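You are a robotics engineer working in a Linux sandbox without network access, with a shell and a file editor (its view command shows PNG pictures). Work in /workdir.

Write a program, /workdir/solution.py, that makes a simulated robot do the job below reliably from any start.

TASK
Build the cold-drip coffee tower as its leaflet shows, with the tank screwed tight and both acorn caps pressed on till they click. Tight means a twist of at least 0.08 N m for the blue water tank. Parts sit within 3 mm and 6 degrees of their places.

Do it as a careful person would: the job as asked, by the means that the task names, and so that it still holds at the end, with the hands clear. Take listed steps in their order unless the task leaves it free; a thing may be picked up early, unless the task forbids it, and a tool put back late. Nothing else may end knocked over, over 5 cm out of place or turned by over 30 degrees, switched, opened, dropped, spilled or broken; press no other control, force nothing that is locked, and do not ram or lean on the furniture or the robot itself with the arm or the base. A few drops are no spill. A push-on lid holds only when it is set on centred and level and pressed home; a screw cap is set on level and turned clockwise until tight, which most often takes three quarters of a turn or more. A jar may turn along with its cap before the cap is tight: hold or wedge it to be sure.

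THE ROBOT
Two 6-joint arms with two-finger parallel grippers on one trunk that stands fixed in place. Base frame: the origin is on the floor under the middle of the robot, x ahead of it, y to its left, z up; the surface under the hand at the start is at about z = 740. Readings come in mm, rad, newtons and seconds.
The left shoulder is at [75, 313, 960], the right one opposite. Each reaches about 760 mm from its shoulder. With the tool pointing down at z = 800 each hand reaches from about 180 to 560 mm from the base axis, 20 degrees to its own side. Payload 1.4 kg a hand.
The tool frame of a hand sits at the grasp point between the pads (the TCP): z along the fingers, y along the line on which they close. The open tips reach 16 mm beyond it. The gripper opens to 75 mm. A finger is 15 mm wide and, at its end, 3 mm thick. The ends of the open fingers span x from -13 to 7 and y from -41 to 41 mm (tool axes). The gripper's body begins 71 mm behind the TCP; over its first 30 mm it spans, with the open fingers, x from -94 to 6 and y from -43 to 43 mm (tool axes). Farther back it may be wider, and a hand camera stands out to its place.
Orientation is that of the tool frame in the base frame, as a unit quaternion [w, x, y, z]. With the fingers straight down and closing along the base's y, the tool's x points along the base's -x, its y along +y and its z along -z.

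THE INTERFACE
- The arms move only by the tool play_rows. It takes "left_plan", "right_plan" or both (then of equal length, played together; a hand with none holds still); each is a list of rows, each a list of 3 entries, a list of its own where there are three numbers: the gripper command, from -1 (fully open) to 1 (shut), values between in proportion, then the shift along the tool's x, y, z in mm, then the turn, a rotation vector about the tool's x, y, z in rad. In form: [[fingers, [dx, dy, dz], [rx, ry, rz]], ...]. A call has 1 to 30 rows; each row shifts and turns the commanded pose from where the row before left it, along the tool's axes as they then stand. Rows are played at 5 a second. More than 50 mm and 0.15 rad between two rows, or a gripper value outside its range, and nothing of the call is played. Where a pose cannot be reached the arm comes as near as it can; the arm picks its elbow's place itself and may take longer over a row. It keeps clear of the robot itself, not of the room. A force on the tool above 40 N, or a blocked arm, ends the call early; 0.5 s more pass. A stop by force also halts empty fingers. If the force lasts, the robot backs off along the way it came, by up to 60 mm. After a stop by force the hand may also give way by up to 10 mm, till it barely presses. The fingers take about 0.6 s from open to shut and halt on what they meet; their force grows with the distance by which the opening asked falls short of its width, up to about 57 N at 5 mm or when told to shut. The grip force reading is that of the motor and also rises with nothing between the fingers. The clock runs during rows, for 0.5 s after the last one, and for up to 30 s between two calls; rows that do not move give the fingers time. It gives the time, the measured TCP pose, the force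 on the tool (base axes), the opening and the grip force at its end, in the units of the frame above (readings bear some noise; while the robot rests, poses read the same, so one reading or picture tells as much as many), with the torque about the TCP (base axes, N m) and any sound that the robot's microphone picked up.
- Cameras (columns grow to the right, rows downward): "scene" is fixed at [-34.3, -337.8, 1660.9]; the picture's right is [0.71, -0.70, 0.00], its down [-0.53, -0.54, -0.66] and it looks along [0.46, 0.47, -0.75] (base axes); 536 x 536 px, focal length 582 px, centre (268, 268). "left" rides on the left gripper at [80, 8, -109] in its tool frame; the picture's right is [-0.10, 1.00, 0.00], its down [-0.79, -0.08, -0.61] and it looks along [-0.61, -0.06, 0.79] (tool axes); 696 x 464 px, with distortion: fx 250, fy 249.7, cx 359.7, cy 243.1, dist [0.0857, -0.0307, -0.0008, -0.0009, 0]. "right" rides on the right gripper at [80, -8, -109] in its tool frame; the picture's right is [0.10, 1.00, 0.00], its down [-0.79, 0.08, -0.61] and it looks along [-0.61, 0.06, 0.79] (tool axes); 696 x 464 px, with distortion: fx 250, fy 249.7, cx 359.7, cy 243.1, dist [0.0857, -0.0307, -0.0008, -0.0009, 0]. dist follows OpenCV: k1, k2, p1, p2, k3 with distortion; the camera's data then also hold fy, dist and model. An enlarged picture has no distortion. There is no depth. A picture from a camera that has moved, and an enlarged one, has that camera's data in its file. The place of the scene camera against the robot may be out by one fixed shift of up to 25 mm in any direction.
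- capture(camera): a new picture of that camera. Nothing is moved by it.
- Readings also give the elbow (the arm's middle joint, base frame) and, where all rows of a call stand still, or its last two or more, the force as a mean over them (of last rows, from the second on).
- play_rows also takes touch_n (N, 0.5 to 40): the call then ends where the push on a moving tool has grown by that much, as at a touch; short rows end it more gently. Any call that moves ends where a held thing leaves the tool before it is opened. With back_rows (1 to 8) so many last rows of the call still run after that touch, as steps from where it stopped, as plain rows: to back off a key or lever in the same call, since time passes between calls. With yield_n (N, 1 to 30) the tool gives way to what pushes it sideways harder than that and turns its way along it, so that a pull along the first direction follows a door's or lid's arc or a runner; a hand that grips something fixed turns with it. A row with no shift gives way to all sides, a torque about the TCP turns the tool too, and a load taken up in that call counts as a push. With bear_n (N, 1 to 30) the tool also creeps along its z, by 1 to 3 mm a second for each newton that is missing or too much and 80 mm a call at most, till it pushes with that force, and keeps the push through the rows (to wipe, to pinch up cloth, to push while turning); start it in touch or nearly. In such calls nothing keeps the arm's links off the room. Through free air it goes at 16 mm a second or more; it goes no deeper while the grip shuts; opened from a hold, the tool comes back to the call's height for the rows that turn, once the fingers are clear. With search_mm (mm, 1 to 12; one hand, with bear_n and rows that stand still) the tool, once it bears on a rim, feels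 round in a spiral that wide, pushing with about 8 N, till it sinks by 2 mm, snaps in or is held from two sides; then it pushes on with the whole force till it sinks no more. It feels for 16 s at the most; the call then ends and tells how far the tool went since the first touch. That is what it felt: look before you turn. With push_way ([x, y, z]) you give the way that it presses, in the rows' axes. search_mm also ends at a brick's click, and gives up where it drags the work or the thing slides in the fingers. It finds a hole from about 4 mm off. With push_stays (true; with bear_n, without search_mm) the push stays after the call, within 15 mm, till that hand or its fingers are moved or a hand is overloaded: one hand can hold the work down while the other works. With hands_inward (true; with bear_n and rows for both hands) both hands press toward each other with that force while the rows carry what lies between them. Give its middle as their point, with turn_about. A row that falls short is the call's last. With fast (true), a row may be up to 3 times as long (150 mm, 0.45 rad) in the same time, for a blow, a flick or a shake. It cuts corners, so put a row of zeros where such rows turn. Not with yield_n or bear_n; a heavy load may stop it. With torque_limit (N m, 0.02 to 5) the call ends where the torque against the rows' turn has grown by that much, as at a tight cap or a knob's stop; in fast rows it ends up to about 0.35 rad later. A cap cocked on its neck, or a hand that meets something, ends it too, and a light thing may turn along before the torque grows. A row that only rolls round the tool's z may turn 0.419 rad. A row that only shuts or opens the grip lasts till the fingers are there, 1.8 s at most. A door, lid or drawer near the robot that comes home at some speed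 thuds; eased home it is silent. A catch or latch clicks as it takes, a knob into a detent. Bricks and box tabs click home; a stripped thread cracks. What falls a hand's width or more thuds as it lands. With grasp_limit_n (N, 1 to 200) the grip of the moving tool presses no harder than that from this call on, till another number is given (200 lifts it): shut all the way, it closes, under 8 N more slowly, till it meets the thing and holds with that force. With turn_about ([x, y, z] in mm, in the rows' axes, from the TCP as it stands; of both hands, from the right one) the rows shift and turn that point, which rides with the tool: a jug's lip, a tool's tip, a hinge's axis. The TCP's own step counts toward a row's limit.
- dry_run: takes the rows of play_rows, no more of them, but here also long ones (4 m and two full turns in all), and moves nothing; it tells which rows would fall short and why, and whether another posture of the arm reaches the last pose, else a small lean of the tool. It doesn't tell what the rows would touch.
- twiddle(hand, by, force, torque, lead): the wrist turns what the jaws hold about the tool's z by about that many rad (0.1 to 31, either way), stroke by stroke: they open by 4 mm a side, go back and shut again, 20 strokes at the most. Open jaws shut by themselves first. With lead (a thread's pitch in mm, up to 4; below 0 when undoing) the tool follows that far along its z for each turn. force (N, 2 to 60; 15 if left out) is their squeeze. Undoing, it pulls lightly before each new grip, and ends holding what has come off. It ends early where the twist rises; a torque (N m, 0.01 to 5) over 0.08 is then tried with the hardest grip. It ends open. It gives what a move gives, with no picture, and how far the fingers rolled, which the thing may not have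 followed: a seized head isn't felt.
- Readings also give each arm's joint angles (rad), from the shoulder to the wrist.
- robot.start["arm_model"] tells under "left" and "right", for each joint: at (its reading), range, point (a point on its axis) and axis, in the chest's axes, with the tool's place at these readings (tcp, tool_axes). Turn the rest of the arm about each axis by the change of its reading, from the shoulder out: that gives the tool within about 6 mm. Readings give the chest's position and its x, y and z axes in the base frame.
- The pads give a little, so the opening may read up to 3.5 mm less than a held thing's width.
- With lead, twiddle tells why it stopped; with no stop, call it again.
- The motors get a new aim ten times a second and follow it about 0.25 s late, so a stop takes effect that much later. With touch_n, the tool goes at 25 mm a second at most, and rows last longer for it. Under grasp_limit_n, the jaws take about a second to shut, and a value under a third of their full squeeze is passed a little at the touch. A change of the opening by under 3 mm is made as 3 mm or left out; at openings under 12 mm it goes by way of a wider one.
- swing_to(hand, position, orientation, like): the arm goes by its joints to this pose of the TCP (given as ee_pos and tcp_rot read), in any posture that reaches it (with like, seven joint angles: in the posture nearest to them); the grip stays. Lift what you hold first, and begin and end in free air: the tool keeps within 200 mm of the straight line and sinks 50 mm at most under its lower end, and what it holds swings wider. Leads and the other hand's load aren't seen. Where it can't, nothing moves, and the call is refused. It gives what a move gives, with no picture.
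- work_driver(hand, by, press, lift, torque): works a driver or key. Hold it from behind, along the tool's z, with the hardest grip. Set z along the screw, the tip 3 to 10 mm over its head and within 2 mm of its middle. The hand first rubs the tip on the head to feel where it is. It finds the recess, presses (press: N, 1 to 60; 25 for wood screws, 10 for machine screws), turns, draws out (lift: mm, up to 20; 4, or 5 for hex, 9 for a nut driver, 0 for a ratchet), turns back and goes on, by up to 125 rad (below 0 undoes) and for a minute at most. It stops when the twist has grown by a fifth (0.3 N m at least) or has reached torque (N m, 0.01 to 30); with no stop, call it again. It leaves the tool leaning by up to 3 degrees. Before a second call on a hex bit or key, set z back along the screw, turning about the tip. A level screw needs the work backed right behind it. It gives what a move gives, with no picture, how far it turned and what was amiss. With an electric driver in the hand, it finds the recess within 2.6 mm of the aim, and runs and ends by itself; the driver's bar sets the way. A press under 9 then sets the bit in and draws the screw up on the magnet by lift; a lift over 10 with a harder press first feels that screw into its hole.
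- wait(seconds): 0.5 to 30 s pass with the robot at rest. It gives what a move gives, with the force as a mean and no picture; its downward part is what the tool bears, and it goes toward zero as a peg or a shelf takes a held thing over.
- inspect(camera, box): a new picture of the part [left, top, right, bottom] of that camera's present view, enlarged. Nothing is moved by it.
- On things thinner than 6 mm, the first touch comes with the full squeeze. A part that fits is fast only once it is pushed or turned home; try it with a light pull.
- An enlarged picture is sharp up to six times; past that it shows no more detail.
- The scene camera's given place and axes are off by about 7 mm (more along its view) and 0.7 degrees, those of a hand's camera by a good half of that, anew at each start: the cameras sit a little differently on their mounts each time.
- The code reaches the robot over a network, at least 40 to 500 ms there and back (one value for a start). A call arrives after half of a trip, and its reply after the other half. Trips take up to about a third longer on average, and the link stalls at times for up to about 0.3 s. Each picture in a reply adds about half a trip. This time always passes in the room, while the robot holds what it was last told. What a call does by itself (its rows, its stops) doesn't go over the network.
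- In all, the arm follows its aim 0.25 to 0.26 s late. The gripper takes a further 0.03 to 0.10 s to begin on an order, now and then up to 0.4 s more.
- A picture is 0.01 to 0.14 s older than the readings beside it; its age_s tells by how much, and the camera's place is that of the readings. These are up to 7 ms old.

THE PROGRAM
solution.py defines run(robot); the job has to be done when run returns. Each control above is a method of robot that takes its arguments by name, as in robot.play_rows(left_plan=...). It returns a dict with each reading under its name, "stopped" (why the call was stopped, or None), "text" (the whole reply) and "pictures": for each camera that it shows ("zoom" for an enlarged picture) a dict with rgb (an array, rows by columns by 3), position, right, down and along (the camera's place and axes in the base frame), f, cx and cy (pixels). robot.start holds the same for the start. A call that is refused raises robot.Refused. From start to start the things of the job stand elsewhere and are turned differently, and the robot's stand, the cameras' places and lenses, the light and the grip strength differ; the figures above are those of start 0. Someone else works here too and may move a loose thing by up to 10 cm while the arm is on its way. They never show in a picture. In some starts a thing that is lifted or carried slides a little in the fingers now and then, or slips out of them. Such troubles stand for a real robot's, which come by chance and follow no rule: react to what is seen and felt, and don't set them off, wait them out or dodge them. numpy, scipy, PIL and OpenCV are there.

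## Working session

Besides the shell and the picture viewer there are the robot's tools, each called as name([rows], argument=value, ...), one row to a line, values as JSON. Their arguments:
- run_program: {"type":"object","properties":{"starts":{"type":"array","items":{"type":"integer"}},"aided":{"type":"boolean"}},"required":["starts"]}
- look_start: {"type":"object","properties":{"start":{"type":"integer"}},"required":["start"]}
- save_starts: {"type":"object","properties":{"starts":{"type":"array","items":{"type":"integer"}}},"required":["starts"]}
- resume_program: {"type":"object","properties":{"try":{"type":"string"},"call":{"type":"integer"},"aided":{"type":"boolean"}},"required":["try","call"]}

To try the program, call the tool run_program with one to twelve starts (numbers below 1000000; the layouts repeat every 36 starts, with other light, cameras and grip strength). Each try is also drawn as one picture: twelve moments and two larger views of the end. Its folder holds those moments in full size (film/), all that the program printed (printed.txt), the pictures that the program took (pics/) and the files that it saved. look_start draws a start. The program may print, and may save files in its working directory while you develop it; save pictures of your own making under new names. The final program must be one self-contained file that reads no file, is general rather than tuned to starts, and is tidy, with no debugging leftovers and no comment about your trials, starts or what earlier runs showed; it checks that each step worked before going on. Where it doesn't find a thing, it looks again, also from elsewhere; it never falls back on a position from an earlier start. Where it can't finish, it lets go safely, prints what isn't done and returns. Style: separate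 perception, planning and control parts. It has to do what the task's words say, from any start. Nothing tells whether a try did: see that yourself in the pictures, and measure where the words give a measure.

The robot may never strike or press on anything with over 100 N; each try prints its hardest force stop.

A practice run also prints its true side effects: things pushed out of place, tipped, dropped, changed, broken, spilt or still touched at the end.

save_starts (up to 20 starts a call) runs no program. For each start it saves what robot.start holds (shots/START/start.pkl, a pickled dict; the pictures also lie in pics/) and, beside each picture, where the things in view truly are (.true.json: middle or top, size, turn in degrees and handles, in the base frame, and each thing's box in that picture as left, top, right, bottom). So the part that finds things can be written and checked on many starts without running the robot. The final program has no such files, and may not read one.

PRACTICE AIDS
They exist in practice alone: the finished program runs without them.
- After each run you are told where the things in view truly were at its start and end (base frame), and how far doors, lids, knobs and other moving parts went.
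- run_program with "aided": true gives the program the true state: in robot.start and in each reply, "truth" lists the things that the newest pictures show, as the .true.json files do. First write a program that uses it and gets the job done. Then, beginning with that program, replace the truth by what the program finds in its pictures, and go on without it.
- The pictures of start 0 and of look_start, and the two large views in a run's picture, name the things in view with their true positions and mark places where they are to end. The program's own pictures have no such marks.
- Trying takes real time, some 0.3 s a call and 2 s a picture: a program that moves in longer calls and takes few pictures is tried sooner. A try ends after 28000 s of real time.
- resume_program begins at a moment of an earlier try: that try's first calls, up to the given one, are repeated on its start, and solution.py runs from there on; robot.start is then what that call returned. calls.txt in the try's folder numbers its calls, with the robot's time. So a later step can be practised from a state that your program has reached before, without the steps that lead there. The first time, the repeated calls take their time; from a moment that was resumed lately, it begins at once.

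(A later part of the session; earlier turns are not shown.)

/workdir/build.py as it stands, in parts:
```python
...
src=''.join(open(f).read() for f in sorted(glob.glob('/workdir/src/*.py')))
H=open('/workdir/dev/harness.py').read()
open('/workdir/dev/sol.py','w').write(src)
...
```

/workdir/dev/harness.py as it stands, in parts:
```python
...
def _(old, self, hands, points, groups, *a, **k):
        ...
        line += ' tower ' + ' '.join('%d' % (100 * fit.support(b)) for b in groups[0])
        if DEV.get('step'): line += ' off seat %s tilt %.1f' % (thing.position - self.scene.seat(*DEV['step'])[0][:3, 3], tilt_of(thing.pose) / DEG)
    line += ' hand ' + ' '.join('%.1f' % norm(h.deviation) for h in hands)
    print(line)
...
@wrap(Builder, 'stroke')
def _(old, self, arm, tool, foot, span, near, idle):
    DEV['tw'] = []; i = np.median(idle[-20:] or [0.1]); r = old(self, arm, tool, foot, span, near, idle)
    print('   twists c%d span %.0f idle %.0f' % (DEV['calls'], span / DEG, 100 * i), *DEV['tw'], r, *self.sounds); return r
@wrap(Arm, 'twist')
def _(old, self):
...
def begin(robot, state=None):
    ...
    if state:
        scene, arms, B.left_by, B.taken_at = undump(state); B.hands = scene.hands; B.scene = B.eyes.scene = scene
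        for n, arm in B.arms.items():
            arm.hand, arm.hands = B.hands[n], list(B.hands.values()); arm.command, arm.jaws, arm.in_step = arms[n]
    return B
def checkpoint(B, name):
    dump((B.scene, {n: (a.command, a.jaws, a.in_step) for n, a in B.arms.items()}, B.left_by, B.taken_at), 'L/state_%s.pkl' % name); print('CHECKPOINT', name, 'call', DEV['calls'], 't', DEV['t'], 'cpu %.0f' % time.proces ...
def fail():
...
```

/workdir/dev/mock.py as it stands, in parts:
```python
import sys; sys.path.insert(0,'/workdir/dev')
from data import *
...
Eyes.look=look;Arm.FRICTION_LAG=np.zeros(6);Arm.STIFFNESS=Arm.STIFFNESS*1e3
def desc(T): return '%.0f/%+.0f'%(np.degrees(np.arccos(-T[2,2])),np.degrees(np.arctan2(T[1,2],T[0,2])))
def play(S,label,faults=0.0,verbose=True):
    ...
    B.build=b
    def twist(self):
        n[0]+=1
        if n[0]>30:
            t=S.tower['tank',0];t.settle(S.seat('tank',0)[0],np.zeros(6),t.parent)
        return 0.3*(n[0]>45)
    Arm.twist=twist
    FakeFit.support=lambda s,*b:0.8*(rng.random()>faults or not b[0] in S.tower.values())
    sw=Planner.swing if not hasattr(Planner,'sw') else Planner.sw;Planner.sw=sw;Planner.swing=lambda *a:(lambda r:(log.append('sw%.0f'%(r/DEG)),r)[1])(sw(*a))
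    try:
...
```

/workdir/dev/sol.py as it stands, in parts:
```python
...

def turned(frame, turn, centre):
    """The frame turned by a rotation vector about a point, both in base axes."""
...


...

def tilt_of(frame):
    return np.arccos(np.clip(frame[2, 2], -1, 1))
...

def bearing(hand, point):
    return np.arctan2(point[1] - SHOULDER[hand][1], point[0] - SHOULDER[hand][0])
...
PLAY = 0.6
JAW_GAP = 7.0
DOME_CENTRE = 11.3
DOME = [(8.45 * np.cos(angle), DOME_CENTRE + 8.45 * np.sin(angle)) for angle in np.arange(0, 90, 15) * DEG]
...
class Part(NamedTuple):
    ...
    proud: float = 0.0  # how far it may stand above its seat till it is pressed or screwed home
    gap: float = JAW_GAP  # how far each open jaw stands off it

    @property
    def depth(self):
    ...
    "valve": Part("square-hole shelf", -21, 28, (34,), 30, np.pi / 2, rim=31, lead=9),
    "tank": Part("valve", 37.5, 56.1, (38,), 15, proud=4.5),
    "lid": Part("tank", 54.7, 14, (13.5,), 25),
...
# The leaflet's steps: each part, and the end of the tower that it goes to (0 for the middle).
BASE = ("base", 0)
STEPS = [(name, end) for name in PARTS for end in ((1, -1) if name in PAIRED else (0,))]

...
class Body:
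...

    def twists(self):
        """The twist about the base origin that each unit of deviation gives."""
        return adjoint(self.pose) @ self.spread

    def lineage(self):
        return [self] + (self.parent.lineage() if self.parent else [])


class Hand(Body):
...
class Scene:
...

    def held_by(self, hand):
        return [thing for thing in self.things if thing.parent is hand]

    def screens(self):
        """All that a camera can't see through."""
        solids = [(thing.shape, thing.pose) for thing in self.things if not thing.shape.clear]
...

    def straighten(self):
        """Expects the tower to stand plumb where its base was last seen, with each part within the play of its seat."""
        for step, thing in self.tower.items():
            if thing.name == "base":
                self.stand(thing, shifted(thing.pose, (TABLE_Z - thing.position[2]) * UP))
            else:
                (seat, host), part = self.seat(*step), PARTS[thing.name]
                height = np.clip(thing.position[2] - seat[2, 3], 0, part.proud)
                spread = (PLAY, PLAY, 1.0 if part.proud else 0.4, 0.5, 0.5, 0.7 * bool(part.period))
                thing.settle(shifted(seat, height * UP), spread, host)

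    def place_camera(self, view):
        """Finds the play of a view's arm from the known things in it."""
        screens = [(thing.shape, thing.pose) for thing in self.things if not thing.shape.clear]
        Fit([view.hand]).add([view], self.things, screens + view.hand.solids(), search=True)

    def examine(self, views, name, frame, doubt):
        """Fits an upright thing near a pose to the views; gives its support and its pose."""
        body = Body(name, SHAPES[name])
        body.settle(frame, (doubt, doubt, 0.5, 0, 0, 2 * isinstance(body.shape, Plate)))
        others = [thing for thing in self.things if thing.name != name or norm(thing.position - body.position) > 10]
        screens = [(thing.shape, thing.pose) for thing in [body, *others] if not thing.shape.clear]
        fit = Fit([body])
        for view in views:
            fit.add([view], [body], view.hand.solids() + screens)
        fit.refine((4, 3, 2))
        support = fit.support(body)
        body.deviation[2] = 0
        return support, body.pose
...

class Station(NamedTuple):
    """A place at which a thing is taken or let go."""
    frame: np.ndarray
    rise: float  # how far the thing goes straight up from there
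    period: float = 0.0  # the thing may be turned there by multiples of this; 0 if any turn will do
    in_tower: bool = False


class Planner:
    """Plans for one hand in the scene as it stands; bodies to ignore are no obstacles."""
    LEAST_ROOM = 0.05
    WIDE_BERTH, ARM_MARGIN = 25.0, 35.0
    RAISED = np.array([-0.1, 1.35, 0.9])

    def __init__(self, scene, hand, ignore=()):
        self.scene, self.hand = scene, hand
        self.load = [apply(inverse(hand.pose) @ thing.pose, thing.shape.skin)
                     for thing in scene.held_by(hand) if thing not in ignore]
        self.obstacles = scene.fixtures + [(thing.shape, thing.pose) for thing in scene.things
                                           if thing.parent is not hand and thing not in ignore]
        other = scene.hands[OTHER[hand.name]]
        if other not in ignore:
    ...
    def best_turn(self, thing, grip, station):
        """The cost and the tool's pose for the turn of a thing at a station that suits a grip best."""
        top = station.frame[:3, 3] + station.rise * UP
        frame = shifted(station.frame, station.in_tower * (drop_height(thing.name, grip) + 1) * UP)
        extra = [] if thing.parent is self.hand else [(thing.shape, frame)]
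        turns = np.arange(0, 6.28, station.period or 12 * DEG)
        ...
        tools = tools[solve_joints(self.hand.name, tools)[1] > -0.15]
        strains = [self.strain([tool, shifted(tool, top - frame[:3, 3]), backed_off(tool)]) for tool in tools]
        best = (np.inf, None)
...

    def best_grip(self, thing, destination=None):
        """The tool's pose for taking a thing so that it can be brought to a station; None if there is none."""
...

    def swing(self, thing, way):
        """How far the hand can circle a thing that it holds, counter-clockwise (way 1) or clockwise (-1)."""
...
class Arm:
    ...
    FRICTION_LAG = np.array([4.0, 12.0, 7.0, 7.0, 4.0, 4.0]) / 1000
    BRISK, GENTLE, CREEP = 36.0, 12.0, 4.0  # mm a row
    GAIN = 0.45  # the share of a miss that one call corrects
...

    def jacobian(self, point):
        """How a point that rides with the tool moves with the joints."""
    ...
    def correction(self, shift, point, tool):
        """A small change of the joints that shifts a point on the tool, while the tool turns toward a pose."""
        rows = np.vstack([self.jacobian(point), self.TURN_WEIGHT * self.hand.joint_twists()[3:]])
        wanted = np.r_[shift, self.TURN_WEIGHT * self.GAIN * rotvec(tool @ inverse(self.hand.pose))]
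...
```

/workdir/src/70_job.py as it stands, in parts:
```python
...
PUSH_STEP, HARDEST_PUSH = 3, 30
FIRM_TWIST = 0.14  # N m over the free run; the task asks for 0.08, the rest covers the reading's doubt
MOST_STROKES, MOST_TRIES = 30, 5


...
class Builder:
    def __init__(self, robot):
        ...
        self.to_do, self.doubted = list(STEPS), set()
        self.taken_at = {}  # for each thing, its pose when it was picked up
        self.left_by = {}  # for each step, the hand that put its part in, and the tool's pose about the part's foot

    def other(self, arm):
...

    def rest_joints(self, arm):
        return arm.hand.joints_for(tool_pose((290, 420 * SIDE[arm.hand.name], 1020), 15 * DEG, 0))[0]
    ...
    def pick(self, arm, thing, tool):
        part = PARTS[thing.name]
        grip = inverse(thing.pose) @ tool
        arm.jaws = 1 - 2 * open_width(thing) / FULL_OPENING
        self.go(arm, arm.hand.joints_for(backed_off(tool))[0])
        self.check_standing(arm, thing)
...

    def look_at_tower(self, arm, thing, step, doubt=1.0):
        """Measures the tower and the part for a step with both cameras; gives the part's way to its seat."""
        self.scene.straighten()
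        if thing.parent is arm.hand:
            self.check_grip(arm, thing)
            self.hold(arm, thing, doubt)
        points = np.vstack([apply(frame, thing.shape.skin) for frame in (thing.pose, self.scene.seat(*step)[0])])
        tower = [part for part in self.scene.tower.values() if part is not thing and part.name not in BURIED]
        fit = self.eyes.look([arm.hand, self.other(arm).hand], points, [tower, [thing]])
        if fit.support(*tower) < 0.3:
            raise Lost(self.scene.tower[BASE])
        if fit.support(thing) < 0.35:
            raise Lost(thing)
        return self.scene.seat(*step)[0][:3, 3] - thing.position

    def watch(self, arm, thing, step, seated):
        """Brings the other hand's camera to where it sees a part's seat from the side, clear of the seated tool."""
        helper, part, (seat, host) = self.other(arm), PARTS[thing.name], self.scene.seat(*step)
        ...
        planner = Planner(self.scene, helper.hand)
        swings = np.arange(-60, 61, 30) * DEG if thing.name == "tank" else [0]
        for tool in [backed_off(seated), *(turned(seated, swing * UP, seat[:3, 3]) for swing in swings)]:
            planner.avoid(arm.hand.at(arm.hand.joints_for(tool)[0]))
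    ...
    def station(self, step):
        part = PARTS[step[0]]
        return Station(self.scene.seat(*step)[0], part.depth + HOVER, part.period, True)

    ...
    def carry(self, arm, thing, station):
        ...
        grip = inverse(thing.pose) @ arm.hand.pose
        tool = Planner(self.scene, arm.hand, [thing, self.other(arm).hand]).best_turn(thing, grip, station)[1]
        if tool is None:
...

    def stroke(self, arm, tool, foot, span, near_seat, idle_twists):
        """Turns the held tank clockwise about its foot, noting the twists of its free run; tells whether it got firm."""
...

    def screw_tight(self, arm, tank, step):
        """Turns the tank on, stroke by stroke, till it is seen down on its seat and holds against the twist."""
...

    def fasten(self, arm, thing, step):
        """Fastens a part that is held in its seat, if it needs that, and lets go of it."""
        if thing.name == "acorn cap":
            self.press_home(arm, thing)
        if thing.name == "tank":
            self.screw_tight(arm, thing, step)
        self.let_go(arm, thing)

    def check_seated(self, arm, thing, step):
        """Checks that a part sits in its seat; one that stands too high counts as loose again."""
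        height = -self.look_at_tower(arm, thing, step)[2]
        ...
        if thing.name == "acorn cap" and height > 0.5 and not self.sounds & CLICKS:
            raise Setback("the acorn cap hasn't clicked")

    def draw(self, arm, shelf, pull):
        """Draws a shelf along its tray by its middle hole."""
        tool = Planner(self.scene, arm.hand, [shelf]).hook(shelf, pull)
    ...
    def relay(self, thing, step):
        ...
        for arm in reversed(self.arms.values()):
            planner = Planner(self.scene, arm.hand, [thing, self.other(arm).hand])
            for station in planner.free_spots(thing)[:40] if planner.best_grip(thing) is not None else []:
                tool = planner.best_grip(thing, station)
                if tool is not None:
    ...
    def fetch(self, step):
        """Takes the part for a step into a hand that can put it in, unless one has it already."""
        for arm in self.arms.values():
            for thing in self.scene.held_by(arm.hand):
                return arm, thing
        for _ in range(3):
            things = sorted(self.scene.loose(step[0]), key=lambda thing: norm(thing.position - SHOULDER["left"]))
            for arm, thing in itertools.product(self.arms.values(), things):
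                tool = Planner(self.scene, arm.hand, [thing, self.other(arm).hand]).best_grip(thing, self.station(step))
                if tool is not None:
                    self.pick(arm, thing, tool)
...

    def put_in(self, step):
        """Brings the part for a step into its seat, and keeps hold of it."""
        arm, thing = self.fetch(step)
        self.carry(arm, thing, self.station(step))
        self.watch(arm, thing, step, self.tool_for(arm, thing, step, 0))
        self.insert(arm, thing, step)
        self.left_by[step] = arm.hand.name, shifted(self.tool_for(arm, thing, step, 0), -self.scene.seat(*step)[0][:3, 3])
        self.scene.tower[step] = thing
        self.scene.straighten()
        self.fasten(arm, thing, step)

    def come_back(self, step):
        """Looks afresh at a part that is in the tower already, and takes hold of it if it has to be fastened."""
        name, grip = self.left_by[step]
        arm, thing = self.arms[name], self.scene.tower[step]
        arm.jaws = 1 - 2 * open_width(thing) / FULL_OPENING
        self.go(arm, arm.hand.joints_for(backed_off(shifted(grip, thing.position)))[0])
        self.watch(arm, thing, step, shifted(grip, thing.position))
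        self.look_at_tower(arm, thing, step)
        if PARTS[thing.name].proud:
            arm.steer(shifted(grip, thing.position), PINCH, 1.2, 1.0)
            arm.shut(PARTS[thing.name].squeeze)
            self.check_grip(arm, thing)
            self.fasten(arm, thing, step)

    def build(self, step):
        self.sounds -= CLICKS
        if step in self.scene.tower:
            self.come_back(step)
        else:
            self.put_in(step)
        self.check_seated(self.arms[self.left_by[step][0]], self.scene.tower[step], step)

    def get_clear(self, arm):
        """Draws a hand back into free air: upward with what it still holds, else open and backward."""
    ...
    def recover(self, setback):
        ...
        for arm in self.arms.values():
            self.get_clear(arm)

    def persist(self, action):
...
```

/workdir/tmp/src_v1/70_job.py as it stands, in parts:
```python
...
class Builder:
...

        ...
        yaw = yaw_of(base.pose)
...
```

```bash
cd /workdir && cp -r src tmp/src_before_ratchet && cat > tmp/e.py <<'E'
import sys; sys.path.insert(0,'/workdir/dev')
from ed import *
# kit
sub('30','''    gap: float = JAW_GAP  # how far each open jaw stands off it
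''','''    gap: float = JAW_GAP  # how far each open jaw stands off it
    swing: float = 0.0  # how far the hand has to turn it either way in its seat
''')
sub('30','''JAW_GAP = 7.0
''','''VALVE_PLAY = 4 * DEG  # how far the valve's square turns either way in its hole
VALVE_LIFT = 28.0  # a lift that takes the square clear of the hole
JAW_GAP = 7.0
''')
sub('30','''Part("valve", 37.5, 56.1, (38,), 15, proud=4.5),''','''Part("valve", 37.5, 56.1, (30,), 35, proud=4.5, swing=(np.pi / 2 + VALVE_PLAY) / 2),''')
sub('30','''BASE = ("base", 0)
''','''BASE, TOP, VALVE, TANK = ("base", 0), ("square-hole shelf", 0), ("valve", 0), ("tank", 0)
''')
# scene
redef('44','    def held_by','''
    def held_by(self, hand):
        """The thing in a hand's jaws, then what hangs on that."""
        return sorted((thing for thing in self.things if hand in thing.lineage()), key=lambda thing: len(thing.lineage()))
''')
redef('44','    def straighten','''
    def straighten(self):
        """Expects the tower to stand plumb where its base was last seen, with each free part within the play of its seat."""
        for step, thing in self.tower.items():
            if step == BASE:
                self.stand(thing, shifted(thing.pose, (TABLE_Z - thing.position[2]) * UP))
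            elif not isinstance(thing.lineage()[-1], Hand):
                (seat, host), part = self.seat(*step), PARTS[thing.name]
                spread = (PLAY, PLAY, 1.0 if part.proud else 0.4, 0.5, 0.5, 0.7 * bool(part.period))
                thing.settle(shifted(seat, np.clip(self.height(thing, step), 0, part.proud) * UP), spread, host)

    def height(self, thing, step):
        """How far a thing is above the seat of a step."""
        return thing.position[2] - self.seat(*step)[0][2, 3]

    def install(self, thing, step):
        """Notes that a thing sits in the seat of a step."""
        self.stand(thing, thing.pose)
        self.tower[step] = thing
        self.straighten()

    def hang_valve(self):
        """Notes that the valve, turned clockwise by its play, is about to go up with the tank."""
        valve, tank, part = self.tower[VALVE], self.tower[TANK], PARTS["tank"]
        drop = part.seat + np.clip(self.height(tank, TANK), 0, part.proud)
        turn = yaw_of(self.seat(*VALVE)[0]) - VALVE_PLAY - yaw_of(tank.pose)
        valve.settle(tank.pose @ pose(-drop * UP, turn * UP), (0.15, 0.15, 1.0, 0.3, 0.3, 3), tank)
''')
# planner
redef('50','class Station','''
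class Station(NamedTuple):
    """A place at which a thing is taken or let go."""
    frame: np.ndarray
    rise: float  # how far the thing goes straight up from there
    period: float = 0.0  # the thing may be turned there by multiples of this; 0 if any turn will do
    in_tower: bool = False
    swing: float = 0.0  # how far the hand has to turn the thing either way there, with the valve in and out of its hole

    def tools(self, tool, lifted):
        """The poses that the hand takes there, given the one in which it holds the thing lifted by some mm."""
        ends = [turned(tool, angle * UP, self.frame[:3, 3]) for angle in (self.swing, -self.swing) if angle]
        return [tool, shifted(tool, (self.rise - lifted) * UP), backed_off(tool), *ends, *map(backed_off, ends),
                *(shifted(end, (VALVE_LIFT + 10) * UP) for end in ends)]


def standing(thing):
    return Station(thing.pose, LIFT, PARTS[thing.name].period)
''')
sub('50','''        top = station.frame[:3, 3] + station.rise * UP
        frame = shifted(station.frame, station.in_tower * (drop_height(thing.name, grip) + 1) * UP)
''','''        lifted = station.in_tower * (drop_height(thing.name, grip) + 1)
        frame = shifted(station.frame, lifted * UP)
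''')
sub('50','''[self.strain([tool, shifted(tool, top - frame[:3, 3]), backed_off(tool)]) for tool in tools]''','''[self.strain(station.tools(tool, lifted)) for tool in tools]''')
redef('50','    def best_grip','''
    def best_grip(self, thing, source, destination=None):
        """The tool's pose for taking a thing at one station so that it can be brought to another; None if there is none."""
        best = (np.inf, None)
        for cost, grip in sorted(grips_for(thing.name), key=lambda option: option[0]):
            if cost < best[0]:
                taking, tool = self.best_turn(thing, grip, source)
                cost += taking
                if destination and cost < best[0]:
                    cost += self.best_turn(thing, grip, destination)[0]
                best = min(best, (cost, tool), key=lambda option: option[0])
        return best[1]
''')
redef('50','    def swing','')
sub('50','''        self.load = [apply(inverse(hand.pose) @ thing.pose, thing.shape.skin)
                     for thing in scene.held_by(hand) if thing not in ignore]
        self.obstacles = scene.fixtures + [(thing.shape, thing.pose) for thing in scene.things
                                           if thing.parent is not hand and thing not in ignore]
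''','''        held = scene.held_by(hand)
        self.load = [apply(inverse(hand.pose) @ thing.pose, thing.shape.skin) for thing in held if thing not in ignore]
        self.obstacles = scene.fixtures + [(thing.shape, thing.pose) for thing in scene.things if thing not in (*held, *ignore)]
''')
# hand / control
sub('40','''    def twists(self):
        return self.joint_twists() @ self.spread
''','''    def twists(self):
        return self.joint_twists() @ self.spread

    def jacobian(self, point):
        """How a point that rides with the tool moves with the joints."""
        twists = self.joint_twists()
        return twists[:3] + np.cross(twists[3:].T, apply(self.pose, point)).T
''')
redef('60','    def jacobian','')
sub('60','np.vstack([self.jacobian(point), ','np.vstack([self.hand.jacobian(point), ')
redef('60','    def bear','''
    def aim(self, tool, push, point):
        """The command that, but for friction, has the tool at a pose and pushing down at a point on it."""
        joints = self.hand.joints_for(tool)[0]
        return joints - push * self.hand.at(joints).jacobian(point)[2] / self.STIFFNESS

    def advance(self, step, point, tool, pace):
        """Changes the command by a step, and by what keeps a point on the tool over where a pose has it."""
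        self.follow([self.command + step + self.correction(self.GAIN * self.miss(tool, point) * LEVEL, point, tool)], pace)

    def bear(self, push, point, tool):
        """Pushes down harder by some newtons at a point on the tool, which is to keep a pose."""
        self.advance(self.aim(tool, push, point) - self.aim(tool, 0, point), point, tool, self.GENTLE)
''')
redef('60','    def turn','''
    def turn(self, angle, push, point, tool):
        """Turns the tool on from a pose about the upright through the point at which it pushes; gives the new pose."""
        goal = turned(tool, angle * UP, apply(tool, point))
        self.advance(self.aim(goal, push, point) - self.aim(tool, push, point), point, tool, self.BRISK)
        return goal
''')
# job
sub('70','''FIRM_TWIST = 0.14  # N m over the free run; the task asks for 0.08, the rest covers the reading's doubt
MOST_STROKES, MOST_TRIES = 30, 5
''','''# Under this push it takes 0.1 N m to rock the posts off their shoulders, and more to wind the tower up by this angle.
TIGHT_PUSH, TIGHT_WIND = 15, 8 * DEG
MOST_TWIST = 0.45  # N m as read, friction included
MOST_STROKES, MOST_TRIES = 24, 5
''')
sub('70','''        self.taken_at = {}  # for each thing, its pose when it was picked up
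        self.left_by = {}  # for each step, the hand that put its part in, and the tool's pose about the part's foot
''','''        self.stood_at = {}  # for each thing that has been in a hand, the pose in which it last stood
''')
s=open('/workdir/src/70_job.py').read().replace('taken_at','stood_at');open('/workdir/src/70_job.py','w').write(s)
redef('70','    def look_at_tower','''
    def look_at_tower(self, arm, thing, step, doubt=1.0):
        """Measures the tower and the part for a step with both cameras; gives the part's way to its seat."""
        self.scene.straighten()
        group = self.scene.held_by(arm.hand) or [thing]
        if group[0].parent is arm.hand:
            self.check_grip(arm, group[0])
            self.hold(arm, group[0], doubt)
        points = [apply(self.scene.seat(*step)[0], thing.shape.skin), *(apply(part.pose, part.shape.skin) for part in group)]
        tower = [part for part in self.scene.tower.values() if part not in group and part.name not in BURIED]
        fit = self.eyes.look([arm.hand, self.other(arm).hand], np.vstack(points), [tower, group])
        if fit.support(*tower) < 0.3:
            raise Lost(self.scene.tower[BASE])
        if fit.support(*group) < 0.35:
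            raise Lost(group[0])
        return self.scene.seat(*step)[0][:3, 3] - thing.position
''')
sub('70','''        swings = np.arange(-60, 61, 30) * DEG if thing.name == "tank" else [0]
''','''        swings = np.unique(np.linspace(-1.2, 1.2, 5) * part.swing)
''')
sub('70','part.depth + HOVER, part.period, True)','part.depth + HOVER, part.period, True, part.swing)')
sub('70','''        part = PARTS[thing.name]
        self.look_at_tower(arm, thing, step, 2.0)
        arm.slide(self.tool_for(arm, thing, step, part.depth + 13))
''','''        part = PARTS[thing.name]
''')
redef('70','    def stroke','''
    def wind(self, arm):
        """How far the top shelf is seen to be turned clockwise against the base."""
        shelf = self.scene.tower[TOP]
        shelf.settle(shelf.pose, (2, 2, 0.5, 0.5, 0.5, 3))
        fit = self.eyes.look([arm.hand, self.other(arm).hand], apply(shelf.pose, shelf.shape.skin), [[shelf]])
        if fit.support(shelf) < 0.35:
            raise Lost(shelf)
        return wrapped(yaw_of(self.scene.tower[BASE].pose) - yaw_of(shelf.pose), np.pi)

    def stroke(self, arm, tank, valve):
        """Turns the held tank clockwise to the end of the hand's swing, or till it is tight; tells whether it is."""
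        near_seat = self.scene.height(tank, TANK) < 0.9
        push = TIGHT_PUSH if near_seat else PUSH_STEP
        self.scene.install(valve, VALVE)
        tool = self.tool_for(arm, tank, TANK, self.scene.height(tank, TANK))
        foot, wind, tight = apply(inverse(arm.hand.pose), tank.position), 0.0, False
        left = wrapped(heading_of(tool) - bearing(arm.hand.name, tank.position)) + PARTS[tank.name].swing
        for _ in range(push // PUSH_STEP):
            arm.bear(PUSH_STEP, foot, tool)
        while (left > 0 or wind > TIGHT_WIND / 2) and not tight:
            angle = min(max(left, 3 * DEG), TIGHT_WIND + 2 * DEG - max(wind, 0) if near_seat else 24 * DEG)
            tool, left = arm.turn(-angle, push, foot, tool), left - angle
            wind = self.wind(arm) if near_seat else 0.0
            tight = wind > TIGHT_WIND or arm.twist() > MOST_TWIST
        if tight:
            arm.turn(wind + 2 * VALVE_PLAY, push, foot, tool)
        arm.ease()
        return tight

    def swing_back(self, arm, valve):
        """Lifts the valve's square out of its hole by the tank, and turns both back by a quarter."""
        self.scene.hang_valve()
        lifted, axis = self.tool_for(arm, valve, VALVE, VALVE_LIFT), self.scene.seat(*VALVE)[0][:3, 3]
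        arm.slide(lifted)
        arm.trace([turned(lifted, angle * UP, axis) for angle in np.linspace(0, np.pi / 2, 20)], Arm.STEADY)
''')
sub('60','BRISK, GENTLE, CREEP = 36.0, 12.0, 4.0','BRISK, STEADY, GENTLE, CREEP = 36.0, 24.0, 12.0, 4.0')
sub('10','''def tilt_of(frame):''','''def heading_of(tool):
    return np.arctan2(tool[1, 2], tool[0, 2])


def tilt_of(frame):''')
redef('70','    def screw_tight','''
    def screw_tight(self, arm, tank):
        """Screws the tank on in one grip, a quarter turn at a time, with the shelf's hole as a spanner on the valve."""
        valve = self.scene.tower[VALVE]
        if tank.parent is not arm.hand:
            self.hold(arm, tank, 1.0)
            self.stood_at[tank] = tank.pose
        self.look_at_tower(arm, tank, TANK)
        for _ in range(MOST_STROKES):
            if valve.parent is tank:
                self.insert(arm, valve, VALVE)
            if self.stroke(arm, tank, valve):
                return
            self.swing_back(arm, valve)
        raise Setback("the tank doesn't get tight")

    def on_thread(self, arm):
        """Whether a hand holds the tank in the valve, so that it can't take it away."""
        return any(thing.name == "tank" and norm(thing.position - self.scene.seat(*TANK)[0][:3, 3]) < PARTS["tank"].depth
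                   for thing in self.scene.held_by(arm.hand))
''')
redef('70','    def fasten','''
    def fasten(self, arm, thing, step):
        """Fastens a part that is held in its seat, if it needs that, and lets go of it."""
        if thing.name == "acorn cap":
            self.press_home(arm, thing)
        if step == TANK:
            self.screw_tight(arm, thing)
            self.scene.install(thing, step)
        self.let_go(arm, thing)
''')
sub('70','''            raise Setback("the acorn cap hasn't clicked")
''','''            raise Setback("the acorn cap hasn't clicked")
        if step == TANK and height > 1:
            raise Setback("the tank isn't screwed down")
''')
sub('70','''if planner.best_grip(thing) is not None else []:
                tool = planner.best_grip(thing, station)''','''if planner.best_grip(thing, standing(thing)) is not None else []:
                tool = planner.best_grip(thing, standing(thing), station)''')
sub('70','''                tool = Planner(self.scene, arm.hand, [thing, self.other(arm).hand]).best_grip(thing, self.station(step))
''','''                tool = self.planner(arm, thing).best_grip(thing, standing(thing), self.station(step))
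''')
sub('70','''            planner = Planner(self.scene, arm.hand, [thing, self.other(arm).hand])
''','''            planner = self.planner(arm, thing)
''')
sub('70','''Planner(self.scene, arm.hand, [thing, self.other(arm).hand]).best_turn''','''self.planner(arm, thing).best_turn''')
sub('70','''    def rest_joints(self, arm):''','''    def planner(self, arm, thing):
        """A planner for handling a thing once the other arm is out of the way."""
        return Planner(self.scene, arm.hand, [thing, self.other(arm).hand])

    def rest_joints(self, arm):''')
redef('70','    def put_in','''
    def put_in(self, step):
        """Brings the part for a step into its seat and fastens it; gives the arm that did it."""
        arm, thing = self.fetch(step)
        if not self.on_thread(arm):
            self.carry(arm, thing, self.station(step))
            self.watch(arm, thing, step, self.tool_for(arm, thing, step, 0))
            self.look_at_tower(arm, thing, step, 2.0)
            arm.slide(self.tool_for(arm, thing, step, PARTS[thing.name].depth + 13))
        if step not in self.scene.tower:
            self.insert(arm, thing, step)
            self.scene.install(thing, step)
        self.fasten(arm, thing, step)
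        return arm
''')
redef('70','    def come_back','''
    def come_back(self, step):
        """Looks afresh at a part that is in the tower already, and fastens it if it needs that; gives the arm that did it."""
        thing = self.scene.tower[step]
        self.scene.straighten()
        for arm in self.arms.values():
            tool = self.planner(arm, thing).best_grip(thing, self.station(step))
            if tool is not None:
                break
        else:
            raise Setback(f"the {thing.name} is out of reach")
        grip = shifted(tool, -self.scene.seat(*step)[0][:3, 3] - UP)
        arm.jaws = 1 - 2 * open_width(thing) / FULL_OPENING
        self.go(arm, arm.hand.joints_for(backed_off(tool))[0])
        self.watch(arm, thing, step, tool)
        self.look_at_tower(arm, thing, step)
        if PARTS[thing.name].proud:
            arm.steer(shifted(grip, thing.position), PINCH, 1.2, 1.0)
            arm.shut(PARTS[thing.name].squeeze)
            self.check_grip(arm, thing)
            self.fasten(arm, thing, step)
        return arm
''')
redef('70','    def build','''
    def build(self, step):
        self.sounds -= CLICKS
        left_there = step in self.scene.tower and not any(map(self.on_thread, self.arms.values()))
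        arm = self.come_back(step) if left_there else self.put_in(step)
        self.check_seated(arm, self.scene.tower[step], step)
''')
redef('70','    def get_clear','''
    def notice_slip(self, arm):
        """Gives up what has left a hand; a part that left it just over its seat is first looked for there."""
        arm.call("wait", seconds=1)
        held = self.scene.held_by(arm.hand)
        if held and not arm.grips(PARTS[held[0].name].width):
            for thing in reversed(held):
                step = next(step for step in (*self.to_do, VALVE) if step[0] == thing.name)
                if norm(thing.position - self.scene.seat(*step)[0][:3, 3]) < PARTS[thing.name].depth + HOVER:
                    self.scene.install(thing, step)
                else:
                    self.scene.forget(thing)

    def get_clear(self, arm):
        """Draws a hand back into free air: upward with what it holds, else open and backward."""
        away = shifted(arm.hand.pose, LIFT * UP)
        if not self.scene.held_by(arm.hand):
            arm.open(min(arm.hand.opening + 2 * JAW_GAP * (arm.jaws > 0.99), FULL_OPENING))
            away = backed_off(arm.hand.pose)
        if not Planner(self.scene, arm.hand).is_roomy(arm.hand.joints):
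            tools = [blend(arm.hand.pose, away, share) for share in (1, 0.7, 0.4)]
            arm.slide(next((tool for tool in tools if arm.hand.joints_for(tool)[1] > 0.02), arm.hand.pose))
''')
sub('70','''        for arm in self.arms.values():
            self.get_clear(arm)

''','''        for arm in self.arms.values():
            self.notice_slip(arm)
            if self.on_thread(arm):
                arm.ease()
            else:
                self.get_clear(arm)

''')
sub('70','''            self.get_clear(arm)
            for thing in self.scene.held_by(arm.hand):
''','''            self.notice_slip(arm)
            self.get_clear(arm)
            for thing in self.scene.held_by(arm.hand)[:1]:
''')
# harness
H='/workdir/dev/harness.py'
sub(H,'''def _(old, self, arm, tool, foot, span, near, idle):
    DEV['tw'] = []; i = np.median(idle[-20:] or [0.1]); r = old(self, arm, tool, foot, span, near, idle)
    print('   twists c%d span %.0f idle %.0f' % (DEV['calls'], span / DEG, 100 * i), *DEV['tw'], r, *self.sounds); return r
''','''def _(old, self, arm, tank, valve):
    DEV['tw'] = []; DEV['trail'] = []; h = self.scene.height(tank, TANK); head = lambda: (heading_of(arm.hand.pose) - bearing(arm.hand.name, tank.position)) / DEG; h0 = head(); r = None
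    try: r = old(self, arm, tank, valve); return r
    finally: print('   twists c%d height %.2f head %.0f..%.0f' % (DEV['calls'], h, h0, head()), *DEV['tw'], r, *self.sounds, '\\n    off', ' '.join('%.1f,%.1f,%.1f' % tuple(-m) for m in DEV['trail']))
@wrap(Builder, 'wind')
def _(old, self, arm):
    r = old(self, arm); DEV['tw'].append('w%.1f' % (r / DEG)); return r
@wrap(Builder, 'look_at_tower')
def _(old, self, arm, thing, step, *a):
    DEV['step'] = VALVE if len(self.scene.held_by(arm.hand)) > 1 else step; return old(self, arm, thing, step, *a)
@wrap(Arm, 'trace')
def _(old, self, tools, pace):
    old(self, tools, pace)
    if DEV.get('step') in (VALVE, TANK): print('   trace', len(tools), -self.miss(tools[-1], PINCH), 'rot', rotvec(self.hand.pose @ inverse(tools[-1])) / DEG)
''')
sub(H,"tilt_of(thing.pose) / DEG)\n","tilt_of(thing.pose) / DEG) + (' yaw %.1f' % (wrapped(yaw_of(thing.pose) - yaw_of(self.scene.seat(*VALVE)[0]), np.pi / 2) / DEG) if thing.name == 'valve' else '')\n")
sub(H,"scene, arms, B.left_by, B.taken_at = undump(state)","scene, arms, _, B.stood_at = undump(state)")
sub(H,"B.left_by, B.taken_at), ","None, B.stood_at), ")
sub(H,"""arm.command, arm.jaws, arm.in_step = arms[n]
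""","""arm.command, arm.jaws, arm.in_step = arms[n]
        B.to_do = [s for s in STEPS if s not in scene.tower]
""")
M='/workdir/dev/mock.py'
s=open(M).read()
a=s.index('    def twist(self):');b=s.index('    FakeFit.support=')
s=s[:a]+'''    def twist(self):
        n[0]+=1
        return 0.6*(n[0]>25)
    Arm.twist=twist
'''+s[b:]
s='\n'.join(l for l in s.split('\n') if not l.startswith('    sw=Planner'))
open(M,'w').write(s)
E
python3 tmp/e.py && python3 build.py && (python3 dev/mock.py 0 2 3 4 5 6 7 > tmp/a.txt 2>&1 & python3 dev/mock.py 0 8 9 10 11 12 13 > tmp/b.txt 2>&1; wait; cat tmp/a.txt tmp/b.txt | sed -E 's/cor.* val/val/' | cut -c1-300 | head -30); ls dev
```

```text
Trying again: the tank isn't screwed down.
Trying again: the tank isn't screwed down.
Trying again: the tank isn't screwed down.
Trying again: the tank isn't screwed down.
2 FAIL [('tank', 0)] Setback("the tank isn't screwed down") ['assemble', 'persist', 'persist', '<lambda>', 'b', 'build', 'check_seated'] acoL30/-36 valL35/-55 tanL45/-36
Trying again: the tank isn't screwed down.
Trying again: the tank isn't screwed down.
Trying again: the tank isn't screwed down.
Trying again: the tank isn't screwed down.
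3 FAIL [('tank', 0)] Setback("the tank isn't screwed down") ['assemble', 'persist', 'persist', '<lambda>', 'b', 'build', 'check_seated'] acoL30/-48 valL35/-46 tanL50/-36
Trying again: the tank isn't screwed down.
Trying again: the tank isn't screwed down.
Trying again: the tank isn't screwed down.
Trying again: the tank isn't screwed down.
4 FAIL [('tank', 0)] Setback("the tank isn't screwed down") ['assemble', 'persist', 'persist', '<lambda>', 'b', 'build', 'check_seated'] acoL35/-48 valL35/-27 tanL50/-36
Trying again: the tank isn't screwed down.
Trying again: the tank isn't screwed down.
Trying again: the tank isn't screwed down.
Trying again: the tank isn't screwed down.
5 FAIL [('tank', 0)] Setback("the tank isn't screwed down") ['assemble', 'persist', 'persist', '<lambda>', 'b', 'build', 'check_seated'] acoL35/-48 valL35/-18 tanL45/-48
Trying again: the tank isn't screwed down.
Trying again: the tank isn't screwed down.
Trying again: the tank isn't screwed down.
Trying again: the tank isn't screwed down.
6 FAIL [('tank', 0)] Setback("the tank isn't screwed down") ['assemble', 'persist', 'persist', '<lambda>', 'b', 'build', 'check_seated'] acoL40/-48 valL35/-34 tanL50/-48
Trying again: the tank isn't screwed down.
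Trying again: the tank isn't screwed down.
Trying again: the tank isn't screwed down.
Trying again: the tank isn't screwed down.
7 FAIL [('tank', 0)] Setback("the tank isn't screwed down") ['assemble', 'persist', 'persist', '<lambda>', 'b', 'build', 'check_seated'] acoL25/-48 valL25/+3 tanL35/-36
__pycache__
acts.py
allp.py
bench.py
brief.py
cache_051_start1.pkl
cache_051_start13.pkl
cache_051_start14.pkl
cache_051_start17.pkl
cache_051_start2.pkl
cache_051_start4.pkl
cache_051_start5.pkl
cache_051_start7.pkl
cache_051_start8.pkl
cache_051_start9.pkl
cache_053_start36.pkl
cache_053_start39.pkl
cache_053_start42.pkl
cache_053_start46.pkl
cache_053_start48.pkl
cache_053_start51.pkl
cache_053_start52.pkl
cache_053_start54.pkl
cache_053_start55.pkl
cache_053_start83.pkl
cal.py
calerr.py
calv.py
caps.py
data.py
dims.py
e1.py
e2.py
ed.py
events.py
fitkin.py
gaps.py
harness.py
heights.py
jolts.py
lib0.py
margins.py
mkscene.py
mock.py
mockall.sh
models.py
near.py
ortho.py
pace.py
perview.py
plantest.py
plot.py
radial.py
rd.py
recal.py
relook.py
replay.py
resurvey.py
resweep.py
rims.py
seq.py
sfm.py
shape.py
shape2.py
shelfmap.py
slides.py
sol.py
stale.py
strokes.py
surv.py
sway.py
t1.py
t10.py
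t11.py
t12.py
t13.py
t2.py
t3.py
t4.py
t4_tail.py
t5.py
t5_tail.py
t6.py
t6_tail.py
t7.py
t7_tail.py
t8.py
t8_tail.py
t9.py
t9_tail.py
tablez.py
tails.sh
tanks.py
thr.py
throws.py
toy
tp_051_start1.pkl
tp_051_start13.pkl
tp_051_start14.pkl
tp_051_start17.pkl
tp_051_start2.pkl
tp_051_start4.pkl
tp_051_start5.pkl
tp_051_start7.pkl
tp_051_start8.pkl
tp_051_start9.pkl
tp_053_start36.pkl
tp_053_start39.pkl
tp_053_start42.pkl
tp_053_start46.pkl
tp_053_start48.pkl
tp_053_start51.pkl
tp_053_start52.pkl
tp_053_start54.pkl
tp_053_start55.pkl
tp_053_start83.pkl
trim.py
trim2.py
truecam.py
trueposes.py
truth.py
twist.py
v.jpg
variants.txt
where.py
x_bed.py
x_head.py
yaws.py
```

```bash
cd /workdir && cat > tmp/e.py <<'E'
import sys; sys.path.insert(0,'/workdir/dev')
from ed import *
M='/workdir/dev/mock.py'
sub(M,'''        n[0]+=1
        return 0.6*(n[0]>25)
''','''        n[0]+=S.height(S.tower[TANK],TANK)<0.7
        return 0.6*(n[0]>15)
''')
sub(M,'''def desc(T)''','''hang=Scene.hang_valve
def hang2(S):
    hang(S);v=S.tower[VALVE];S.h=max(getattr(S,'h',4.5)-0.375,0);v.rest[2,3]=-37.5-S.h
Scene.hang_valve=hang2
def desc(T)''')
E
python3 tmp/e.py; (python3 dev/mock.py 0 2 3 4 > tmp/a.txt 2>&1 & python3 dev/mock.py 0.03 8 9 12 > tmp/b.txt 2>&1; wait; cat tmp/a.txt tmp/b.txt | sed -E 's/cor.* val/val/' | cut -c1-300 | uniq -c | head -40)
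cat > dev/t14.py <<'E'
def run(robot):
    real = sys.stdout; s = os.getcwd().split('start')[-1]; bed, k = open('/workdir/dev/bed.txt').read().split()
    robot.start['pictures'] = {h: robot.capture(camera=h)['pictures'][h] for h in HANDS}
    B = begin(robot, '/workdir/runs/%s_start%s/L/state_%s.pkl' % (bed, s, k))
    try: B.assemble(); print('The tower is built')
    except Exception as e: fail(); print('Stopped', e)
    B.withdraw()
    print(*[l[:110] for l in open('out.txt').read().split('\n') if l.startswith(('Trying', 'Stopped', 'Not done', 'The tower'))][-4:], sep='\n', file=real)
E
echo "053 15" > dev/bed.txt; python3 build.py dev/t14.py
```

```text
      1 2 ok 1090s cpu 33 valL35/-55 tanL45/-36 lidL40/-60
      1 3 ok 1084s cpu 29 valL35/-46 tanL50/-36 lidL45/-60
      1 4 ok 1115s cpu 33 valL35/-27 tanL50/-36 lidL40/-48
      1 Trying again: the base isn't where it should be.
      2 Trying again: the tank isn't where it should be.
      2 Trying again: the square-hole shelf isn't where it should be.
      1 8 FAIL [('tank', 0)] AttributeError("'Fake' object has no attribute 'inspect'") ['assemble', 'persist', 'seek', 'sweep', 'view'] acoL35/-12 valL25/-6 tanL35/-36
      1 Trying again: the base isn't where it should be.
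      1 Trying again: the tank isn't where it should be.
      1 Trying again: the base isn't where it should be.
      1 Trying again: the square-hole shelf isn't where it should be.
      2 Trying again: the base isn't where it should be.
      1 9 FAIL [('lid', 0)] AttributeError("'Fake' object has no attribute 'inspect'") ['assemble', 'persist', 'seek', 'sweep', 'view'] valL25/-14 tanL35/-36 lidL50/-48
      1 Trying again: the base isn't where it should be.
      1 Trying again: the funnel isn't where it should be.
      1 Trying again: the base isn't where it should be.
      2 Trying again: the tank isn't where it should be.
      1 Trying again: the square-hole shelf isn't where it should be.
      2 Trying again: the base isn't where it should be.
      1 12 ok 1162s cpu 33 valL35/-37 tanL50/-36 lidL50/-48
```

```bash
cd /workdir && cat > tmp/e.py <<'E'
import sys; sys.path.insert(0,'/workdir/dev')
from ed import *
sub('70','''            raise Lost(group[0])
''','''            raise Lost(group[0])
        self.doubted.clear()
''')
E
python3 tmp/e.py; python3 build.py dev/t14.py
```

```text
(no output)
```

resume_program(try="053_start55", call=949, aided=true)

```text
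start 55: the program ran to its end; ended at 2277 s after 501 calls; force stops 0; side effects: none; picture: runs/097_start55/film.png
truly, at the start (base frame, mm): tower base middle [558.0, 238.0, 753.0], turned -72.0 degrees; cork pad middle [479.0, 596.0, 756.0], turned -92.0 degrees; small carafe middle [325.0, 511.0, 770.0], turned -84.0 degrees; carafe funnel middle [399.0, 458.0, 750.0], turned -84.0 degrees; two-pin post middle [651.0, 7.0, 809.0], turned -84.0 degrees; two-pin post middle [657.0, -53.0, 809.0], turned -84.0 degrees; round-hole shelf middle [517.0, 471.0, 757.0], turned -90.0 degrees; brass collar middle [360.0, 288.0, 747.0], turned -93.0 degrees; amber brew cup middle [391.0, 198.0, 770.0], turned -82.0 degrees; stemmed filter middle [411.0, 129.0, 765.0], turned -92.0 degrees; drip dish middle [379.0, 63.0, 747.0], turned -99.0 degrees; socket post middle [664.0, -113.0, 798.0], turned -84.0 degrees; socket post middle [670.0, -172.0, 798.0], turned -84.0 degrees; square-hole shelf middle [610.0, 471.0, 757.0], turned -90.0 degrees; drip valve middle [479.0, 10.0, 772.0], turned -80.0 degrees; tank lid middle [353.0, -166.0, 752.0], turned -122.0 degrees
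truly, at the end (base frame, mm): tower base middle [558.0, 238.0, 753.0], turned -72.0 degrees; cork pad middle [557.0, 238.0, 754.0], turned -127.0 degrees; small carafe middle [559.0, 238.0, 789.0], turned -135.0 degrees; carafe funnel middle [559.0, 238.0, 821.0], turned -107.0 degrees; two-pin post middle [538.0, 299.0, 813.0], turned -59.0 degrees; two-pin post middle [577.0, 177.0, 813.0], turned -57.0 degrees; round-hole shelf middle [558.0, 238.0, 855.0], turned -72.0 degrees; brass collar middle [558.0, 238.0, 860.0], turned -92.0 degrees; amber brew cup middle [558.0, 238.0, 874.0], turned -81.0 degrees; drip dish middle [558.0, 238.0, 905.0], turned -75.0 degrees; socket post middle [538.0, 299.0, 912.0], turned -42.0 degrees; socket post middle [577.0, 177.0, 912.0], turned -41.0 degrees; square-hole shelf middle [557.0, 238.0, 951.0], turned -72.0 degrees; drip valve middle [557.0, 238.0, 948.0], turned -72.0 degrees; tank lid middle [353.0, -166.0, 752.0], turned -122.0 degrees; acorn cap middle [613.0, 262.0, 749.0], turned -129.0 degrees
Trying again: the acorn cap isn't where it should be.
Trying again: the left arm stopped: out of reach.
Trying again: the left arm stopped: out of reach.
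Stopped the left arm stopped: out of reach
```

```bash
cd /workdir; sed -E 's/tower( [0-9]+)+ off/off/; s/ cpu[0-9.]+//; s/moved \[[^]]*\]//; s/ +/ /g' runs/097_start55/out.txt | cut -c1-260 | head -48; grep -n -E "twists|Trying|TEXT" runs/097_start55/out.txt | cut -c1-300
```

```text
STEP ('tank', 0)
 look 1 c3 t1470 tank sup 0.60 hand 0.4
 trace 6 [-0.1 0.8 -2. ] rot [-0.1 0.2 0.2]
 steer 2 True [ 1.1 0.2 -0.3] rot [-0.1 0.1 0.1]
 shut left 55.2 tilt 50 head -36 hand 
 trace 6 [-1.3 2. -7.5] rot [0.7 0.7 0.1]
 look 2 c8 t1478 tank sup 0.51 hand 0.0
 look 3 c12 t1487 tank sup 0.51 off seat [-4.5 0.4 29.4] tilt 0.6 hand 1.2 1.1
 trace 6 [-1.4 -0.5 -4.4] rot [ 0.3 0.8 -0.1]
 lower 1 True -1.9,-0.4,1.6 -2.5,-0.0,-2.3 rot [ 0.4 1. -0.1]
 look 4 c16 t1493 tank sup 0.53 off seat [-2.6 -0.5 13.4] tilt 1.0 hand 1.2 1.0
 lower 3 True -2.6,-0.5,1.9 -0.2,0.3,1.9 0.7,-0.2,1.6 0.0,-1.0,-0.6 rot [-0.2 0.3 -0.2]
 look 5 c21 t1499 tank sup 0.51 off seat [ 0.1 0.3 11. ] tilt 0.4 hand 1.7 1.2
 lower 2 True 0.1,0.3,5.8 0.8,1.2,2.4 -0.4,0.2,0.3 rot [-0.2 0.8 0.1]
 look 6 c25 t1504 tank sup 0.55 off seat [0.1 0.1 4.7] tilt 1.1 hand 1.5 1.2
 look 7 c27 t1504 tank sup 0.54 off seat [0.1 0. 4.7] tilt 1.1 hand 1.4 1.2
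 twists c31 height 4.70 head -5..-47 6/0 8/0 False 
 off 0.2,0.0,0.0 1.8,0.7,-1.5 -0.1,0.3,-1.7
 trace 6 [-3.8 -1.3 -9. ] rot [0.3 1.7 0. ]
 trace 20 [-2.1 -1.4 -5.8] rot [-0. 1.1 -0.3]
 lower 0 True -3.6,-1.4,-6.8 rot [-0. 1.1 -0.3]
 look 8 c35 t1528 valve sup 0.69 off seat [-2.9 -1.4 22. ] tilt 1.1 yaw 0.9 hand 1.4 1.1
 lower 11 True -2.9,-1.4,5.0 -2.1,-1.4,5.2 -2.1,-0.8,5.1 1.6,0.0,6.2 1.4,-0.9,5.7 2.2,-0.8,5.7 1.9,-1.3,5.9 2.2,-0.0,5.8 2.1,-1.4,5.7 1.7,-1.3,6.1 1.2,-0.8,5.9 -3.7,1.4,0.2 rot [0.4 1. 0.1]
 look 9 c48 t1543 valve sup 0.67 off seat [-0.7 0.6 16.1] tilt 1.2 yaw -0.1 hand 1.1 0.9
 lower 7 True -0.7,0.6,15.4 -0.6,0.6,15.4 -1.0,0.4,12.7 -1.9,1.1,8.7 -0.9,1.2,8.4 -1.4,0.2,4.7 -0.7,0.8,0.5 0.1,-0.7,-0.0 rot [0.1 1.1 0.4]
 look 10 c57 t1555 valve sup 0.73 off seat [-0.5 0.1 0.7] tilt 1.3 yaw -0.5 hand 1.1 0.9
 twists c63 height 4.51 head 47..-47 16/0 12/0 5/0 9/0 False 
 off -3.1,-1.5,-0.0 -1.6,-0.6,-1.6 -0.2,0.2,-2.2 -0.3,-0.4,-2.2 -3.1,0.2,-2.6
 trace 6 [-1.1 -0.2 -3.6] rot [0.2 0.9 0.1]
 trace 20 [-2. -2.1 -5.8] rot [-0.3 1.2 -0.5]
 lower 0 True -3.5,-2.4,-6.8 rot [-0.3 1.2 -0.5]
 look 11 c67 t1578 valve sup 0.69 off seat [-2.6 -1.1 22.1] tilt 1.2 yaw 0.3 hand 1.5 1.0
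 lower 7 True -2.6,-1.1,5.1 -2.6,-1.1,5.2 -0.3,-1.5,6.3 -0.2,-1.3,6.2 0.4,-0.3,6.4 -0.1,-0.5,2.6 0.5,-0.2,1.6 -0.3,0.2,-2.7 rot [0. 0.8 0.5]
 look 12 c76 t1587 valve sup 0.70 off seat [-0.1 0.5 14.1] tilt 0.9 yaw -0.1 hand 1.5 1.1
 lower 6 True -0.1,0.5,13.4 0.0,0.7,13.1 0.4,0.7,12.3 0.6,0.6,10.1 -0.2,0.9,4.9 -0.3,0.5,1.8 0.0,-0.1,-0.3 rot [0.1 1. 0.3]
 look 13 c84 t1597 valve sup 0.72 off seat [-0.3 0.2 0.3] tilt 1.0 yaw -0.3 hand 1.3 1.1
 twists c90 height 3.95 head 48..-47 20/0 17/0 9/0 8/0 False 
 off -0.1,-1.0,-0.0 0.7,-1.0,-1.2 0.8,0.7,-1.5 0.6,0.5,-1.7 -0.8,0.5,-2.2
 trace 6 [-2.2 1.1 -3.1] rot [ 0.3 1. -0. ]
 trace 20 [-1.1 -0.8 -4.4] rot [-0.6 0.9 -0.4]
 lower 0 True -2.3,-1.6,-5.3 rot [-0.6 0.9 -0.4]
 look 14 c94 t1619 valve sup 0.70 off seat [-1.4 -1.2 23.3] tilt 0.9 yaw 1.0 hand 1.4 1.1
 lower 4 True -1.4,-1.2,6.3 -1.0,-0.4,6.5 -0.7,0.1,5.4 -0.6,-0.3,3.7 0.2,-0.0,-1.0 rot [0.2 1. 0.7]
 look 15 c100 t1627 valve sup 0.73 off seat [-0.2 0.2 16. ] tilt 1.1 yaw 0.5 hand 1.2 1.0
 lower 6 True -0.2,0.2,15.3 -0.1,-0.2,12.3 -0.7,-0.1,9.3 -0.4,-0.4,6.2 -0.1,-0.5,3.4 -0.1,-0.9,2.4 0.4,-0.6,-0.4 rot [0.3 1.2 0.5]
 look 16 c108 t1636 valve sup 0.71 off seat [-0.1 0.3 0.2] tilt 1.3 yaw -0.8 hand 1.4 1.0
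 twists c114 height 3.74 head 47..-47 14/1 16/0 13/0 14/0 False 
 off 0.6,-1.4,-0.0 2.8,-0.5,-1.2 0.8,0.1,-1.5 1.1,0.1,-1.7 -1.0,0.2,-2.1
17:   twists c31 height 4.70 head -5..-47 6/0 8/0 False 
27:   twists c63 height 4.51 head 47..-47 16/0 12/0 5/0 9/0 False 
37:   twists c90 height 3.95 head 48..-47 20/0 17/0 9/0 8/0 False 
47:   twists c114 height 3.74 head 47..-47 14/1 16/0 13/0 14/0 False 
57:   twists c139 height 3.38 head 47..-47 17/0 10/0 14/0 14/0 False 
67:   twists c162 height 2.87 head 47..-47 10/0 7/0 17/0 5/0 False 
77:   twists c186 height 2.59 head 47..-46 16/0 11/0 11/0 6/0 False 
87:   twists c210 height 2.20 head 47..-47 10/0 10/0 10/0 10/0 False 
99:   twists c237 height 1.76 head 47..-46 7/0 6/0 0/0 10/0 False 
109:   twists c262 height 1.35 head 48..-47 -2/0 6/0 2/0 14/0 False 
119:   twists c288 height 1.02 head 48..-47 8/0 4/0 3/0 5/0 False 
141:   twists c346 height 0.66 head 47..-47 w-0.3 26/0 w-0.4 18/0 w-0.2 15/0 w0.1 17/0 w-0.1 20/0 w-0.2 15/0 w-0.3 18/0 w-0.5 27/0 w-0.4 26/0 w-0.4 27/0 False 
153:   TEXT 371 None ['heard: pop']
154:   TEXT 372 None ['heard: pop, thud']
155:   twists c374 height 4.72 head 45..-40 -2/1 19/-6 33/-19 91/-36 True pop 
164:Trying again: the acorn cap isn't where it should be.
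168:Trying again: the acorn cap isn't where it should be.
171:Trying again: the left arm stopped: out of reach.
174:Trying again: the left arm stopped: out of reach.
```

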